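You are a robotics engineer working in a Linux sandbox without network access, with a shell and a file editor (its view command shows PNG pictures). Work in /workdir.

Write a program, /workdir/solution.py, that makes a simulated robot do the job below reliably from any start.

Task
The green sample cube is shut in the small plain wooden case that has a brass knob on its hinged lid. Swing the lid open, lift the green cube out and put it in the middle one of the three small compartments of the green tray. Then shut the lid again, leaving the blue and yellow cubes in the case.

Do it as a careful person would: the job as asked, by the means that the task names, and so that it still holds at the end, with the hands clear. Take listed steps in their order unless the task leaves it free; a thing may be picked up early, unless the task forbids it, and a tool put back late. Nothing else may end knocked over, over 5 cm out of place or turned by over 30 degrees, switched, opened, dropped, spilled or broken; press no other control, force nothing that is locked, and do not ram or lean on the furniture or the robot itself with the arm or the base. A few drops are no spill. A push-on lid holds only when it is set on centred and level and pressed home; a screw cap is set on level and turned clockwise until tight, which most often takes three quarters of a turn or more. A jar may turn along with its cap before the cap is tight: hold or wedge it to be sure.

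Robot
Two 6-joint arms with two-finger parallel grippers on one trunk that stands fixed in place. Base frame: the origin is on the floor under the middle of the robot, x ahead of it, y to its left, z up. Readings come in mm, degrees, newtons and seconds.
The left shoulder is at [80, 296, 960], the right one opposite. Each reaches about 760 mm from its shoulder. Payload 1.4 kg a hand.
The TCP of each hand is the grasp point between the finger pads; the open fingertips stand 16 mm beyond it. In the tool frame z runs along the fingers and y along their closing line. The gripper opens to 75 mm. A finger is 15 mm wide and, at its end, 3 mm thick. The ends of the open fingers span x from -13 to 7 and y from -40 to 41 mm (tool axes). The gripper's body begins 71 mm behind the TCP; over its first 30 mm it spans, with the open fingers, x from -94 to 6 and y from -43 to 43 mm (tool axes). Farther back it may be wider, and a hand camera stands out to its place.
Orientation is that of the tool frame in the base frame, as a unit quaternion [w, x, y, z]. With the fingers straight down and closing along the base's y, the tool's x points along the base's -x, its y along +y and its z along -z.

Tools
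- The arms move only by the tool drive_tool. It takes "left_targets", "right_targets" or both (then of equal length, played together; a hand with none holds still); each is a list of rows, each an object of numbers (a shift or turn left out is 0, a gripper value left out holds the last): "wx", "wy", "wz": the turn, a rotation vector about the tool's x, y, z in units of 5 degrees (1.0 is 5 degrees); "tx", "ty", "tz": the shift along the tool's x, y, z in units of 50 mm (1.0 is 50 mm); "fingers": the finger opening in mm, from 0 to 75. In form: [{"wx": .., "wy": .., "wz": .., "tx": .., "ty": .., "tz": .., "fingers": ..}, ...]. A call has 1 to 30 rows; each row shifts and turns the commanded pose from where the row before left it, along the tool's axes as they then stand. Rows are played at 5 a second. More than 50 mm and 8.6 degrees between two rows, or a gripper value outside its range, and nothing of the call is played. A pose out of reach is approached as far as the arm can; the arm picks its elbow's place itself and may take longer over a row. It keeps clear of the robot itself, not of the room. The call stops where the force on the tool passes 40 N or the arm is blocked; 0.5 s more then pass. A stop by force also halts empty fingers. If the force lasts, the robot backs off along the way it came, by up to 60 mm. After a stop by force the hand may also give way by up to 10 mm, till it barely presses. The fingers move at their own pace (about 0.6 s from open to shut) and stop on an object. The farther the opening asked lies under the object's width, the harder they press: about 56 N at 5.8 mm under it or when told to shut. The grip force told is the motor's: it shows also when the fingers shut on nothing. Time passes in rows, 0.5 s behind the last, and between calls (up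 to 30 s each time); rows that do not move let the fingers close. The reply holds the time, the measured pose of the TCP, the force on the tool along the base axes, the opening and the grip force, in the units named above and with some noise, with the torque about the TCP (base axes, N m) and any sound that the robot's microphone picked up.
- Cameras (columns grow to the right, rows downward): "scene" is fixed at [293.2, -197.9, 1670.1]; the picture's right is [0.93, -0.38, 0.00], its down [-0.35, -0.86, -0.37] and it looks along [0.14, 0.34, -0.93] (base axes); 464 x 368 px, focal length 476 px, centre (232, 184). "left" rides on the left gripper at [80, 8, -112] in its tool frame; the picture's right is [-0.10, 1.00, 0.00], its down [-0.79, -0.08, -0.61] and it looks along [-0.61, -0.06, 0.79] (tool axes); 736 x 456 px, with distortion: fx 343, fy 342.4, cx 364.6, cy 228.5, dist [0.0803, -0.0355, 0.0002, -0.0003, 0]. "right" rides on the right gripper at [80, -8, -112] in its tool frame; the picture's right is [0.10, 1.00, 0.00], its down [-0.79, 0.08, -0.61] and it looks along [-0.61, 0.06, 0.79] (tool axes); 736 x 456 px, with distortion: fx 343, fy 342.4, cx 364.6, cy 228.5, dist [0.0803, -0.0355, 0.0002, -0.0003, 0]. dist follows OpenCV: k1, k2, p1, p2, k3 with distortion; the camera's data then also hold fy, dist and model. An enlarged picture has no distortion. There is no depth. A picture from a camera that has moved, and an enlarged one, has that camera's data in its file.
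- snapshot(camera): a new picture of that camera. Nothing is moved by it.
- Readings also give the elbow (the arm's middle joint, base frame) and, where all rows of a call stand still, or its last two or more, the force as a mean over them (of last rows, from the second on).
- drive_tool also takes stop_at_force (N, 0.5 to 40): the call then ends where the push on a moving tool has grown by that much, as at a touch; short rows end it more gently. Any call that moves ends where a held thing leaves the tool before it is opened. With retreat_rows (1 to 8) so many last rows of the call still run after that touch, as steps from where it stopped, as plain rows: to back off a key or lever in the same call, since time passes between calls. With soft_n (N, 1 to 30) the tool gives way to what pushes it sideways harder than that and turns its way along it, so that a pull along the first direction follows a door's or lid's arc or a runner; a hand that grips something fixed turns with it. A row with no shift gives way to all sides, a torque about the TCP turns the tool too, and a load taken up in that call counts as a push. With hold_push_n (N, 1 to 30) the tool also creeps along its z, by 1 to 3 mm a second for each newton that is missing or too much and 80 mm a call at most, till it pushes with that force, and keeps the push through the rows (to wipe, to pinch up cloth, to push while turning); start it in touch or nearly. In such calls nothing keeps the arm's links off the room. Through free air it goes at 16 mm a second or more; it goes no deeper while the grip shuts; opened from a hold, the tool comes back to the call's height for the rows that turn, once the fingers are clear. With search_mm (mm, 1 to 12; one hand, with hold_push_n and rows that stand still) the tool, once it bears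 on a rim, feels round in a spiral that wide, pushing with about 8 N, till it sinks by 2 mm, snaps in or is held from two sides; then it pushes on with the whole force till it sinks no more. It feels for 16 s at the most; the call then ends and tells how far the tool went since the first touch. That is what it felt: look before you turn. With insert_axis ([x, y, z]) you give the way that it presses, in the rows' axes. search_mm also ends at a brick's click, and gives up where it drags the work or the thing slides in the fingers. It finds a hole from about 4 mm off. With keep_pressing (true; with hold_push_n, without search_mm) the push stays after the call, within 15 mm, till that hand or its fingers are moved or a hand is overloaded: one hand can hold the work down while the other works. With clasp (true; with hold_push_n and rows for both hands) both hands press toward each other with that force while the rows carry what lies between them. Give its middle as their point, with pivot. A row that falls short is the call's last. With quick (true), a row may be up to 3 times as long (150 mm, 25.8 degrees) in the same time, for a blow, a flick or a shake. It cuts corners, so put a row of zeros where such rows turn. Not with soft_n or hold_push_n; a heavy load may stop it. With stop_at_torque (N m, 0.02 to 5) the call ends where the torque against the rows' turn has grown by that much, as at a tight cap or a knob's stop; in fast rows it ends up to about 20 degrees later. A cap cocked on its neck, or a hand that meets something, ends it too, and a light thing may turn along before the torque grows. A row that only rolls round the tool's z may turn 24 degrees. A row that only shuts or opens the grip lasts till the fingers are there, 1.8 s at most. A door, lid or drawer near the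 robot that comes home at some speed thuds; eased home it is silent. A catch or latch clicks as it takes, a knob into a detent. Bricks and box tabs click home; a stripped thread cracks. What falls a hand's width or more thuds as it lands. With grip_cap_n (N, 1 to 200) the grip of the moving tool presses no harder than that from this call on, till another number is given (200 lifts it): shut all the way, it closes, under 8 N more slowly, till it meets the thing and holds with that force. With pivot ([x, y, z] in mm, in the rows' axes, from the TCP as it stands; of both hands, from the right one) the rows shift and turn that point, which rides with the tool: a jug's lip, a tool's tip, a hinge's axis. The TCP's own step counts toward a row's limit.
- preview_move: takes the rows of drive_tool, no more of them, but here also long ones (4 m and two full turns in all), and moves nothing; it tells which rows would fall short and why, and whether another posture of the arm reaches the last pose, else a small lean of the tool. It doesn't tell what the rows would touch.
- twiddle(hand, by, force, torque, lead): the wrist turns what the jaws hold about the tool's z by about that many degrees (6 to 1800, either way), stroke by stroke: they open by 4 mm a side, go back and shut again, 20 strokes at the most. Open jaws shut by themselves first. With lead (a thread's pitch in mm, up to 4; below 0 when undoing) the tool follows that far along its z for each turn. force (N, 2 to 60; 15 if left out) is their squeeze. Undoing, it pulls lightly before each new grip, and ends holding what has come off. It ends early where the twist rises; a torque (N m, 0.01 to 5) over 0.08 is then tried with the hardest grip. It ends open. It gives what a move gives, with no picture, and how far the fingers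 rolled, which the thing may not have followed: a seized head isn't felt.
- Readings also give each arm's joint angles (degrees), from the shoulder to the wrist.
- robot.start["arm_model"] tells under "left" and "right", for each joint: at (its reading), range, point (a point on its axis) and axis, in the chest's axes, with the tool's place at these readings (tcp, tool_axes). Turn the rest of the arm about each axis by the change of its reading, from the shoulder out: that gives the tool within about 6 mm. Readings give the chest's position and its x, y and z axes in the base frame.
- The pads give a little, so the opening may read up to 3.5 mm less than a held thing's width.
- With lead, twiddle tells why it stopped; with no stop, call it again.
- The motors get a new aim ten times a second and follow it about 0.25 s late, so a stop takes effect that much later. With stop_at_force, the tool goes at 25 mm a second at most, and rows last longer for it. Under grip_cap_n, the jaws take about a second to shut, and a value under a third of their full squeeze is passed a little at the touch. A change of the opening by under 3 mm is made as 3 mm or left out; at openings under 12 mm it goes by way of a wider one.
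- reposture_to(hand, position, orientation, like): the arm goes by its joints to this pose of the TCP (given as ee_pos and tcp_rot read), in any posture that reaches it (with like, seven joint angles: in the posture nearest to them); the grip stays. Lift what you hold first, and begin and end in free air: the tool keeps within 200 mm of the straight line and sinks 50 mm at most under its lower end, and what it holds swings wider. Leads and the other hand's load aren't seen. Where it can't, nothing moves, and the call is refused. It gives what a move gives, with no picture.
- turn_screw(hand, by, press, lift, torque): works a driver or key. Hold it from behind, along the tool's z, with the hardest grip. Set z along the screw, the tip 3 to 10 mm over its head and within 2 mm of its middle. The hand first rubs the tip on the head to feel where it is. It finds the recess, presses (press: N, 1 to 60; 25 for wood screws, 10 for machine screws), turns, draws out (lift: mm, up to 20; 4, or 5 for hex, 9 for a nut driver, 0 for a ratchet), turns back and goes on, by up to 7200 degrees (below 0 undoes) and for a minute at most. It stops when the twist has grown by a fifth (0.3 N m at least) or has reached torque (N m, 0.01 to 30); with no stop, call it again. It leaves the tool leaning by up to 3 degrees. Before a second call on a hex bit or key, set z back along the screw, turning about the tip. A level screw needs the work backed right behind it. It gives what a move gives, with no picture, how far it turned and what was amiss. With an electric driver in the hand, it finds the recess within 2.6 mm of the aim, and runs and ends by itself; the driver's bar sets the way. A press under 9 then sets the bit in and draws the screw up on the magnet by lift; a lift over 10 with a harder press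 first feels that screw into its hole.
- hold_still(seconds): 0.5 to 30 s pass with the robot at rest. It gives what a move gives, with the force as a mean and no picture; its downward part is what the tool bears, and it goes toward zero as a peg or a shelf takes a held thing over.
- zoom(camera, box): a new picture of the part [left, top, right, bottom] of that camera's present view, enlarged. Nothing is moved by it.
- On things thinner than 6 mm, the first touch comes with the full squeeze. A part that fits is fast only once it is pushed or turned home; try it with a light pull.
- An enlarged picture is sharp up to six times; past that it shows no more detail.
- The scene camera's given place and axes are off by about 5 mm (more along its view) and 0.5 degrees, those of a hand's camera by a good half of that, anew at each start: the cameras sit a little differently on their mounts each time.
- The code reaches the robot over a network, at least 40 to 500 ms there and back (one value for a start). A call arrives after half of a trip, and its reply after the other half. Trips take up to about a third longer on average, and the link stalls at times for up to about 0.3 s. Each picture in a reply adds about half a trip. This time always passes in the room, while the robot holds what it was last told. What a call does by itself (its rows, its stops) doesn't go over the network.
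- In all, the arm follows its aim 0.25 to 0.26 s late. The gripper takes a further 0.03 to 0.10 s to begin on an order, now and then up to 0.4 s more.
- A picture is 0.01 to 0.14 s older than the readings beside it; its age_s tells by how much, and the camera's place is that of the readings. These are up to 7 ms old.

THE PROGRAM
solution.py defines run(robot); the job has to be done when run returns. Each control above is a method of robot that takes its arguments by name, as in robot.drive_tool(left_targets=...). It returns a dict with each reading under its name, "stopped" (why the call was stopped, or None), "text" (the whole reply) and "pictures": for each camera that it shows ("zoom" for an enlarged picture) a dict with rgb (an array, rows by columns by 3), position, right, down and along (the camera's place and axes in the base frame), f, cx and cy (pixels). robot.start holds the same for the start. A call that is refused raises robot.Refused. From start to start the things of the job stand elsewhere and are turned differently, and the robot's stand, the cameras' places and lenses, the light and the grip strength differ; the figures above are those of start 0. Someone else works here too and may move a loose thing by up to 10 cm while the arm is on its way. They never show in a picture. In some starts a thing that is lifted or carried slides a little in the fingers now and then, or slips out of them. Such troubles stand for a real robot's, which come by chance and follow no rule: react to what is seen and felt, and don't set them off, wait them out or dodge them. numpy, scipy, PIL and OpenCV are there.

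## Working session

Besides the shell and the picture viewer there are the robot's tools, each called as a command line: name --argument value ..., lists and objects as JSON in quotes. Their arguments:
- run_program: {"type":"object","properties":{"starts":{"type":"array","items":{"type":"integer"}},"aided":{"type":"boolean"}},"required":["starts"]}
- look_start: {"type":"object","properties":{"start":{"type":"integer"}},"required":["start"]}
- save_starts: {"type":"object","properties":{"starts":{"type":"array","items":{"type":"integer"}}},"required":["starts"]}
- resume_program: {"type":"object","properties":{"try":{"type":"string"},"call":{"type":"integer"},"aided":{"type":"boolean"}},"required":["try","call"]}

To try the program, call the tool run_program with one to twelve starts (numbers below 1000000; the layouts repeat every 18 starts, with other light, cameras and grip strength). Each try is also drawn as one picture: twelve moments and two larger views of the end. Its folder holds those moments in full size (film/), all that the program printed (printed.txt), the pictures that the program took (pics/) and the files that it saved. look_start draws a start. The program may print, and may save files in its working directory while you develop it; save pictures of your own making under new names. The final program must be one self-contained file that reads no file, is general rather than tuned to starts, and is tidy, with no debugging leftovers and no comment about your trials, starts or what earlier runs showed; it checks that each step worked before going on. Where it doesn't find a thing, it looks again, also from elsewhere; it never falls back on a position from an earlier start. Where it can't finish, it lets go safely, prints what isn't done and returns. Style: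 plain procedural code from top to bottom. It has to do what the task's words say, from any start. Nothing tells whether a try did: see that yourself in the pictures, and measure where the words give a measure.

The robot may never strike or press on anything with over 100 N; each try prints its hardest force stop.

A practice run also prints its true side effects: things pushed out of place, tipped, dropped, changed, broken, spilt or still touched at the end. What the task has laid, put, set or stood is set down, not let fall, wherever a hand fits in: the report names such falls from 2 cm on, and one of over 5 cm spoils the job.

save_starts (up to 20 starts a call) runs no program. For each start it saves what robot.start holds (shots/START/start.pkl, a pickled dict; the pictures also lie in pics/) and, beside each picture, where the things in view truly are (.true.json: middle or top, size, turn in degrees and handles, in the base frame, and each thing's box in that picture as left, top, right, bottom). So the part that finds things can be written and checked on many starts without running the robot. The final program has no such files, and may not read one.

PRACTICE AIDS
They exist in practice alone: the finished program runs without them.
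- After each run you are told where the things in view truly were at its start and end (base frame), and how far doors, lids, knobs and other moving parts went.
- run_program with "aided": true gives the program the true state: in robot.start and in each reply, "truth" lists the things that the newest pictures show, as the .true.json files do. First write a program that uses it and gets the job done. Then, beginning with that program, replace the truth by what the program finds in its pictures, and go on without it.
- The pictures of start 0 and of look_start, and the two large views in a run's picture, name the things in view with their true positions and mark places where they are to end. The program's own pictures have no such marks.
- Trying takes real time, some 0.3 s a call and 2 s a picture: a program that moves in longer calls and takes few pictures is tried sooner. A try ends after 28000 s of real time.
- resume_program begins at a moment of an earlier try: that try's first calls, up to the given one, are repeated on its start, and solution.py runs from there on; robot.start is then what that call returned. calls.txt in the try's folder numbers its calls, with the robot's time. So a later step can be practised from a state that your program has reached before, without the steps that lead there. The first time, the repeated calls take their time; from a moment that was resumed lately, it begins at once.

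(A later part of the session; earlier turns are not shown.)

run_program --starts '[500,501,502,503,504,505,506,507,508,509,510,511]'

```text
start 500: the program ran to its end; ended at 170 s after 90 calls; force stops 0; side effects: none; picture: runs/027_start500/film.png
truly, at the start (base frame, mm): cube case lid middle [540.0, 121.0, 802.0], turned to -0.0 degrees (shut 0.0, open 105.0); tray's small middle compartment top [437.0, -200.0, 754.0], turned -90.0 degrees; cube case middle [540.0, 120.0, 774.0], turned 180.0 degrees; compartment tray middle [510.0, -200.0, 767.0], turned -90.0 degrees
truly, at the end (base frame, mm): cube case lid middle [537.0, 121.0, 802.0], turned to -0.0 degrees (shut 0.0, open 105.0); cube middle [446.0, -197.0, 769.0], turned -91.0 degrees; tray's small middle compartment top [437.0, -200.0, 754.0], turned -90.0 degrees; cube middle [624.0, -469.0, 765.0], turned -90.0 degrees; compartment tray middle [510.0, -200.0, 767.0], turned -90.0 degrees; cube middle [623.0, -508.0, 765.0], turned -88.0 degrees; cube middle [626.0, -431.0, 765.0], turned -96.0 degrees; cube middle [626.0, -547.0, 765.0], turned -87.0 degrees
truly, parts that move: cube case lid turns from 0 (shut) to 105 (open) degrees: -0 at the start, -0 to 105 on the way, -0 at the end; read key slides from 0 (shut) to 2 (open) mm: -0 at the start, -0 to -0 on the way, -0 at the end; turntable key slides from 0 (shut) to 2 (open) mm: -0 at the start, -0 to -0 on the way, -0 at the end
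Done: the green cube is in its compartment and the lid is shut.

start 501: the program ran to its end; ended at 138 s after 84 calls; force stops 0; side effects: none; picture: runs/027_start501/film.png
truly, at the start (base frame, mm): cube case lid middle [540.0, 121.0, 802.0], turned to -0.0 degrees (shut 0.0, open 105.0); tray's small middle compartment top [437.0, -200.0, 754.0], turned -90.0 degrees; compartment tray middle [510.0, -200.0, 767.0], turned -90.0 degrees; cube case middle [540.0, 120.0, 774.0], turned 180.0 degrees
truly, at the end (base frame, mm): cube case lid middle [540.0, 119.0, 802.0], turned to -0.0 degrees (shut 0.0, open 105.0); cube middle [436.0, -204.0, 769.0], turned -160.0 degrees; tray's small middle compartment top [437.0, -200.0, 754.0], turned -90.0 degrees; cube middle [624.0, -469.0, 765.0], turned -90.0 degrees; cube middle [623.0, -508.0, 765.0], turned -88.0 degrees; cube middle [626.0, -431.0, 765.0], turned -96.0 degrees; cube middle [626.0, -547.0, 765.0], turned -87.0 degrees; compartment tray middle [510.0, -200.0, 767.0], turned -90.0 degrees
truly, parts that move: cube case lid turns from 0 (shut) to 105 (open) degrees: -0 at the start, -0 to 105 on the way, -0 at the end; read key slides from 0 (shut) to 2 (open) mm: -0 at the start, -0 to -0 on the way, -0 at the end; turntable key slides from 0 (shut) to 2 (open) mm: -0 at the start, -0 to -0 on the way, -0 at the end
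Done: the green cube is in its compartment and the lid is shut.

start 502: the program ran to its end; ended at 137 s after 85 calls; force stops 0; side effects: none; picture: runs/027_start502/film.png
truly, at the start (base frame, mm): cube case lid middle [540.0, 121.0, 802.0], turned to -0.0 degrees (shut 0.0, open 105.0); tray's small middle compartment top [437.0, -200.0, 754.0], turned -90.0 degrees; cube case middle [540.0, 120.0, 774.0], turned 180.0 degrees; compartment tray middle [510.0, -200.0, 767.0], turned -90.0 degrees
truly, at the end (base frame, mm): cube case lid middle [535.0, 120.0, 802.0], turned to -0.0 degrees (shut 0.0, open 105.0); cube middle [440.0, -199.0, 769.0], turned -91.0 degrees; tray's small middle compartment top [437.0, -200.0, 754.0], turned -90.0 degrees; cube middle [624.0, -469.0, 765.0], turned -90.0 degrees; cube middle [623.0, -508.0, 765.0], turned -88.0 degrees; cube middle [626.0, -431.0, 765.0], turned -96.0 degrees; compartment tray middle [510.0, -200.0, 767.0], turned -90.0 degrees; cube middle [626.0, -547.0, 765.0], turned -87.0 degrees
truly, parts that move: cube case lid turns from 0 (shut) to 105 (open) degrees: -0 at the start, -0 to 105 on the way, -0 at the end; read key slides from 0 (shut) to 2 (open) mm: -0 at the start, -0 to -0 on the way, -0 at the end; turntable key slides from 0 (shut) to 2 (open) mm: -0 at the start, -0 to -0 on the way, -0 at the end
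Done: the green cube is in its compartment and the lid is shut.

start 503: the program ran to its end; ended at 137 s after 85 calls; force stops 0; side effects: none; picture: runs/027_start503/film.png
truly, at the start (base frame, mm): cube case lid middle [540.0, 121.0, 802.0], turned to -0.0 degrees (shut 0.0, open 105.0); tray's small middle compartment top [437.0, -200.0, 754.0], turned -90.0 degrees; compartment tray middle [510.0, -200.0, 767.0], turned -90.0 degrees; cube case middle [540.0, 120.0, 774.0], turned 180.0 degrees
truly, at the end (base frame, mm): cube case lid middle [540.0, 119.0, 802.0], turned to -0.0 degrees (shut 0.0, open 105.0); cube middle [438.0, -200.0, 769.0], turned -90.0 degrees; tray's small middle compartment top [437.0, -200.0, 754.0], turned -90.0 degrees; cube middle [624.0, -469.0, 765.0], turned -90.0 degrees; cube middle [623.0, -508.0, 765.0], turned -88.0 degrees; cube middle [626.0, -431.0, 765.0], turned -96.0 degrees; compartment tray middle [510.0, -200.0, 767.0], turned -90.0 degrees; cube middle [626.0, -547.0, 765.0], turned -87.0 degrees
truly, parts that move: cube case lid turns from 0 (shut) to 105 (open) degrees: -0 at the start, -0 to 105 on the way, -0 at the end; read key slides from 0 (shut) to 2 (open) mm: -0 at the start, -0 to -0 on the way, -0 at the end; turntable key slides from 0 (shut) to 2 (open) mm: -0 at the start, -0 to -0 on the way, -0 at the end
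Done: the green cube is in its compartment and the lid is shut.

start 504: the program ran to its end; ended at 169 s after 93 calls; force stops 0; side effects: none; picture: runs/027_start504/film.png
truly, at the start (base frame, mm): cube case lid middle [540.0, 171.0, 802.0], turned to -0.0 degrees (shut 0.0, open 105.0); tray's small middle compartment top [437.0, -150.0, 754.0], turned -90.0 degrees; compartment tray middle [510.0, -150.0, 767.0], turned -90.0 degrees; cube case middle [540.0, 170.0, 774.0], turned 180.0 degrees
truly, at the end (base frame, mm): cube case lid middle [534.0, 171.0, 802.0], turned to -0.0 degrees (shut 0.0, open 105.0); cube middle [441.0, -148.0, 769.0], turned -1.0 degrees; tray's small middle compartment top [437.0, -150.0, 754.0], turned -90.0 degrees; cube middle [624.0, -458.0, 765.0], turned -88.0 degrees; cube middle [624.0, -419.0, 765.0], turned -90.0 degrees; cube middle [484.0, 193.0, 770.0], turned -90.0 degrees; cube middle [626.0, -497.0, 765.0], turned -87.0 degrees; cube middle [626.0, -381.0, 765.0], turned -96.0 degrees
truly, parts that move: cube case lid turns from 0 (shut) to 105 (open) degrees: -0 at the start, -0 to 105 on the way, -0 at the end; read key slides from 0 (shut) to 2 (open) mm: -0 at the start, -0 to -0 on the way, -0 at the end; turntable key slides from 0 (shut) to 2 (open) mm: -0 at the start, -0 to -0 on the way, -0 at the end
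Done: the green cube is in its compartment and the lid is shut.

start 505: the program ran to its end; ended at 131 s after 85 calls; force stops 0; side effects: none; picture: runs/027_start505/film.png
truly, at the start (base frame, mm): cube case lid middle [490.0, 121.0, 802.0], turned to -0.0 degrees (shut 0.0, open 105.0); tray's small middle compartment top [387.0, -200.0, 754.0], turned -90.0 degrees; cube case middle [490.0, 120.0, 774.0], turned -180.0 degrees; compartment tray middle [460.0, -200.0, 767.0], turned -90.0 degrees; sorting board middle [610.0, 360.0, 758.0], turned -90.0 degrees; read key middle [658.0, 112.0, 776.0], slid to -0.0 (shut 0.0, open 2.0); colour reader middle [680.0, 130.0, 765.0], turned -90.0 degrees
truly, at the end (base frame, mm): cube case lid middle [484.0, 118.0, 802.0], turned to -0.0 degrees (shut 0.0, open 105.0); cube middle [392.0, -198.0, 769.0], turned -90.0 degrees; tray's small middle compartment top [387.0, -200.0, 754.0], turned -90.0 degrees; cube middle [574.0, -469.0, 765.0], turned -90.0 degrees; cube middle [574.0, -508.0, 765.0], turned -87.0 degrees; cube middle [576.0, -431.0, 765.0], turned -96.0 degrees; cube middle [576.0, -547.0, 765.0], turned -87.0 degrees; compartment tray middle [460.0, -200.0, 767.0], turned -90.0 degrees; cube middle [435.0, 138.0, 770.0], turned -89.0 degrees; sorting board middle [610.0, 360.0, 758.0], turned -90.0 degrees
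truly, parts that move: cube case lid turns from 0 (shut) to 105 (open) degrees: -0 at the start, -0 to 105 on the way, -0 at the end; read key slides from 0 (shut) to 2 (open) mm: -0 at the start, -0 to -0 on the way, -0 at the end; turntable key slides from 0 (shut) to 2 (open) mm: -0 at the start, -0 to -0 on the way, -0 at the end
Done: the green cube is in its compartment and the lid is shut.

start 506: the program ran to its end; ended at 153 s after 88 calls; force stops 0; side effects: none; picture: runs/027_start506/film.png
truly, at the start (base frame, mm): cube case lid middle [590.0, 171.0, 802.0], turned to -0.0 degrees (shut 0.0, open 105.0); tray's small middle compartment top [487.0, -150.0, 754.0], turned -90.0 degrees; cube case middle [590.0, 170.0, 774.0], turned 180.0 degrees; compartment tray middle [560.0, -150.0, 767.0], turned -90.0 degrees
truly, at the end (base frame, mm): cube case lid middle [587.0, 170.0, 802.0], turned to -0.0 degrees (shut 0.0, open 105.0); cube middle [492.0, -152.0, 769.0], turned -101.0 degrees; tray's small middle compartment top [487.0, -150.0, 754.0], turned -90.0 degrees
truly, parts that move: cube case lid turns from 0 (shut) to 105 (open) degrees: -0 at the start, -0 to 105 on the way, -0 at the end; read key slides from 0 (shut) to 2 (open) mm: -0 at the start, -0 to -0 on the way, -0 at the end; turntable key slides from 0 (shut) to 2 (open) mm: -0 at the start, -0 to -0 on the way, -0 at the end
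Done: the green cube is in its compartment and the lid is shut.

start 507: the program ran to its end; ended at 139 s after 85 calls; force stops 0; side effects: none; picture: runs/027_start507/film.png
truly, at the start (base frame, mm): cube case lid middle [540.0, 121.0, 802.0], turned to -0.0 degrees (shut 0.0, open 105.0); tray's small middle compartment top [437.0, -200.0, 754.0], turned -90.0 degrees; cube case middle [540.0, 120.0, 774.0], turned 180.0 degrees; compartment tray middle [510.0, -200.0, 767.0], turned -90.0 degrees
truly, at the end (base frame, mm): cube case lid middle [534.0, 123.0, 802.0], turned to -0.0 degrees (shut 0.0, open 105.0); cube middle [437.0, -199.0, 769.0], turned -91.0 degrees; tray's small middle compartment top [437.0, -200.0, 754.0], turned -90.0 degrees; cube middle [624.0, -469.0, 765.0], turned -90.0 degrees; cube middle [623.0, -508.0, 765.0], turned -88.0 degrees; cube middle [626.0, -431.0, 765.0], turned -96.0 degrees; cube middle [626.0, -547.0, 765.0], turned -87.0 degrees; compartment tray middle [510.0, -200.0, 767.0], turned -90.0 degrees; cube middle [486.0, 145.0, 770.0], turned -91.0 degrees
truly, parts that move: cube case lid turns from 0 (shut) to 105 (open) degrees: -0 at the start, -0 to 105 on the way, -0 at the end; read key slides from 0 (shut) to 2 (open) mm: -0 at the start, -0 to -0 on the way, -0 at the end; turntable key slides from 0 (shut) to 2 (open) mm: -0 at the start, -0 to -0 on the way, -0 at the end
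Done: the green cube is in its compartment and the lid is shut.

start 508: the program ran to its end; ended at 124 s after 79 calls; force stops 0; side effects: none; picture: runs/027_start508/film.png
truly, at the start (base frame, mm): cube case lid middle [540.0, 171.0, 802.0], turned to -0.0 degrees (shut 0.0, open 105.0); tray's small middle compartment top [437.0, -150.0, 754.0], turned -90.0 degrees; compartment tray middle [510.0, -150.0, 767.0], turned -90.0 degrees; cube case middle [540.0, 170.0, 774.0], turned 180.0 degrees
truly, at the end (base frame, mm): cube case lid middle [538.0, 169.0, 802.0], turned to -0.0 degrees (shut 0.0, open 105.0); cube middle [439.0, -152.0, 769.0], turned -30.0 degrees; tray's small middle compartment top [437.0, -150.0, 754.0], turned -90.0 degrees; cube middle [490.0, 190.0, 770.0], turned -90.0 degrees; cube middle [624.0, -458.0, 765.0], turned -88.0 degrees; cube middle [626.0, -497.0, 765.0], turned -87.0 degrees; cube middle [624.0, -419.0, 765.0], turned -90.0 degrees; cube middle [626.0, -381.0, 765.0], turned -96.0 degrees; cube middle [490.0, 146.0, 770.0], turned -90.0 degrees
truly, parts that move: cube case lid turns from 0 (shut) to 105 (open) degrees: -0 at the start, -0 to 105 on the way, -0 at the end; read key slides from 0 (shut) to 2 (open) mm: -0 at the start, -0 to -0 on the way, -0 at the end; turntable key slides from 0 (shut) to 2 (open) mm: -0 at the start, -0 to -0 on the way, -0 at the end
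Done: the green cube is in its compartment and the lid is shut.

start 509: the program ran to its end; ended at 134 s after 87 calls; force stops 0; side effects: none; picture: runs/027_start509/film.png
truly, at the start (base frame, mm): cube case lid middle [490.0, 121.0, 802.0], turned to -0.0 degrees (shut 0.0, open 105.0); tray's small middle compartment top [387.0, -200.0, 754.0], turned -90.0 degrees; cube case middle [490.0, 120.0, 774.0], turned 180.0 degrees; compartment tray middle [460.0, -200.0, 767.0], turned -90.0 degrees; read key middle [658.0, 112.0, 776.0], slid to -0.0 (shut 0.0, open 2.0); sorting board middle [610.0, 360.0, 758.0], turned -90.0 degrees
truly, at the end (base frame, mm): cube case lid middle [486.0, 120.0, 802.0], turned to -0.0 degrees (shut 0.0, open 105.0); cube middle [387.0, -204.0, 769.0], turned -160.0 degrees; tray's small middle compartment top [387.0, -200.0, 754.0], turned -90.0 degrees; cube middle [574.0, -469.0, 765.0], turned -90.0 degrees; cube middle [573.0, -508.0, 765.0], turned -88.0 degrees; cube middle [576.0, -431.0, 765.0], turned -96.0 degrees; cube middle [576.0, -547.0, 765.0], turned -87.0 degrees; compartment tray middle [460.0, -200.0, 767.0], turned -90.0 degrees; cube middle [437.0, 141.0, 770.0], turned -89.0 degrees; sorting board middle [610.0, 360.0, 758.0], turned -90.0 degrees
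truly, parts that move: cube case lid turns from 0 (shut) to 105 (open) degrees: -0 at the start, -0 to 105 on the way, -0 at the end; read key slides from 0 (shut) to 2 (open) mm: -0 at the start, -0 to -0 on the way, -0 at the end; turntable key slides from 0 (shut) to 2 (open) mm: -0 at the start, -0 to -0 on the way, -0 at the end
Done: the green cube is in its compartment and the lid is shut.

start 510: the program ran to its end; ended at 121 s after 78 calls; force stops 0; side effects: none; picture: runs/027_start510/film.png
truly, at the start (base frame, mm): cube case lid middle [590.0, 171.0, 802.0], turned to -0.0 degrees (shut 0.0, open 105.0); tray's small middle compartment top [487.0, -150.0, 754.0], turned -90.0 degrees; cube case middle [590.0, 170.0, 774.0], turned 180.0 degrees; compartment tray middle [560.0, -150.0, 767.0], turned -90.0 degrees
truly, at the end (base frame, mm): cube case lid middle [589.0, 167.0, 802.0], turned to -0.0 degrees (shut 0.0, open 105.0); cube middle [490.0, -153.0, 769.0], turned -110.0 degrees; tray's small middle compartment top [487.0, -150.0, 754.0], turned -90.0 degrees
truly, parts that move: cube case lid turns from 0 (shut) to 105 (open) degrees: -0 at the start, -0 to 105 on the way, -0 at the end; read key slides from 0 (shut) to 2 (open) mm: -0 at the start, -0 to -0 on the way, -0 at the end; turntable key slides from 0 (shut) to 2 (open) mm: -0 at the start, -0 to -0 on the way, -0 at the end
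Done: the green cube is in its compartment and the lid is shut.

start 511: the program ran to its end; ended at 129 s after 87 calls; force stops 0; side effects: none; picture: runs/027_start511/film.png
truly, at the start (base frame, mm): cube case lid middle [540.0, 121.0, 802.0], turned to -0.0 degrees (shut 0.0, open 105.0); tray's small middle compartment top [437.0, -200.0, 754.0], turned -90.0 degrees; cube case middle [540.0, 120.0, 774.0], turned 180.0 degrees; compartment tray middle [510.0, -200.0, 767.0], turned -90.0 degrees
truly, at the end (base frame, mm): cube case lid middle [533.0, 119.0, 802.0], turned to -0.0 degrees (shut 0.0, open 105.0); cube middle [439.0, -198.0, 769.0], turned -90.0 degrees; tray's small middle compartment top [437.0, -200.0, 754.0], turned -90.0 degrees; compartment tray middle [510.0, -200.0, 767.0], turned -90.0 degrees; cube middle [624.0, -469.0, 765.0], turned -90.0 degrees; cube middle [626.0, -431.0, 765.0], turned -96.0 degrees; cube middle [623.0, -508.0, 765.0], turned -88.0 degrees; cube middle [626.0, -547.0, 765.0], turned -87.0 degrees
truly, parts that move: cube case lid turns from 0 (shut) to 105 (open) degrees: -0 at the start, -0 to 105 on the way, -0 at the end; read key slides from 0 (shut) to 2 (open) mm: -0 at the start, -0 to -0 on the way, -0 at the end; turntable key slides from 0 (shut) to 2 (open) mm: -0 at the start, -0 to -0 on the way, -0 at the end
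Done: the green cube is in its compartment and the lid is shut.
```

```bash
cd /workdir && cmp solution.py dev/main.py && echo same && wc -l solution.py && ls runs | grep '^027' && ls runs/027_start500 && grep -il thud runs/027_*/*.txt; grep -nE "open\(|pickle|json|truth|np\.load|imread" solution.py | head
```

```text
same
1150 solution.py
027_start500
027_start501
027_start502
027_start503
027_start504
027_start505
027_start506
027_start507
027_start508
027_start509
027_start510
027_start511
calls.txt
film
film.png
pics
printed.txt
solution.py
```

View /workdir/runs/027_start500/film.png

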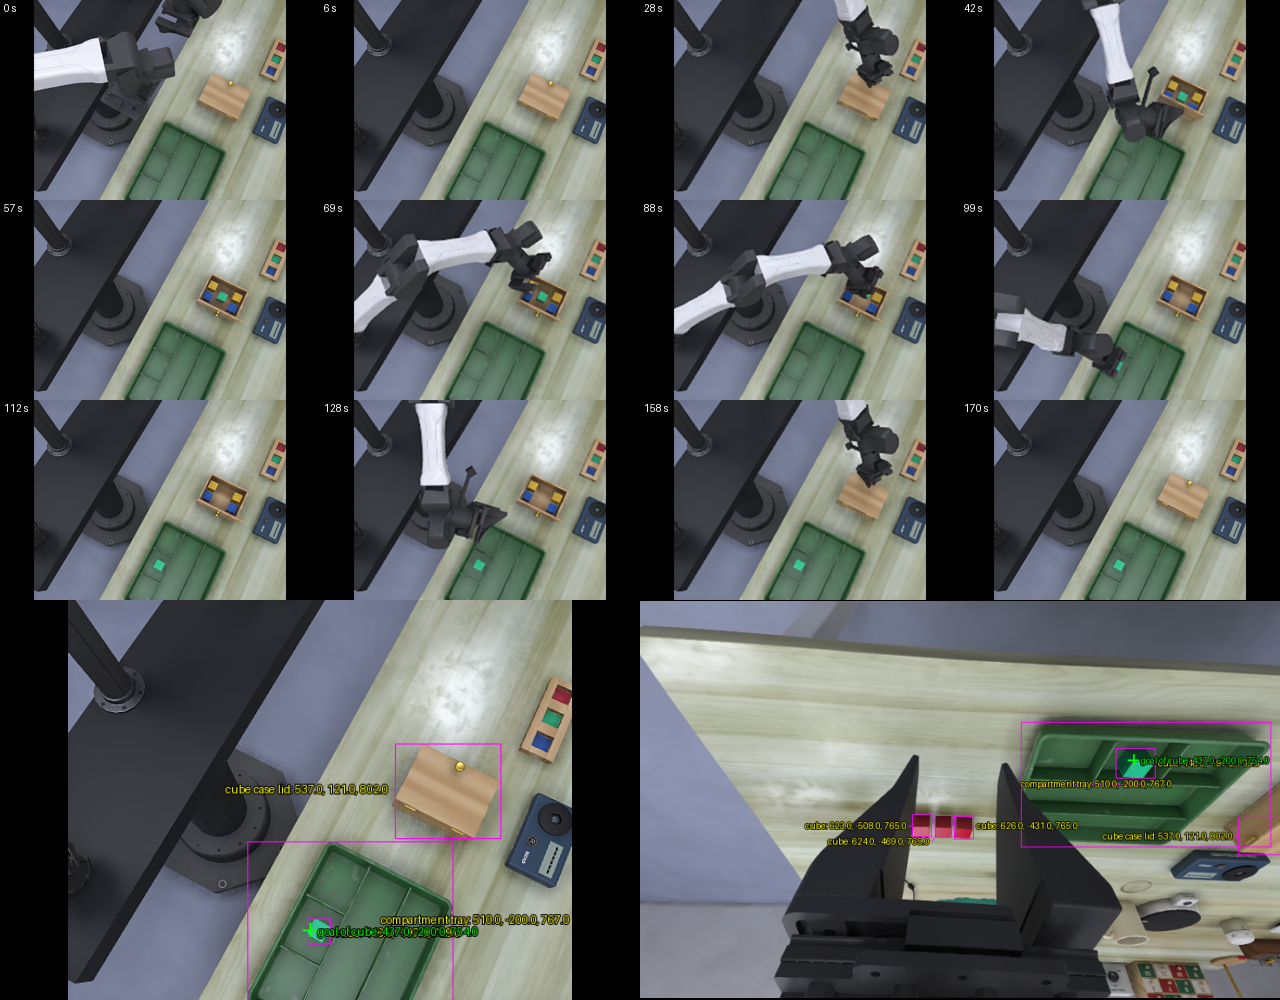

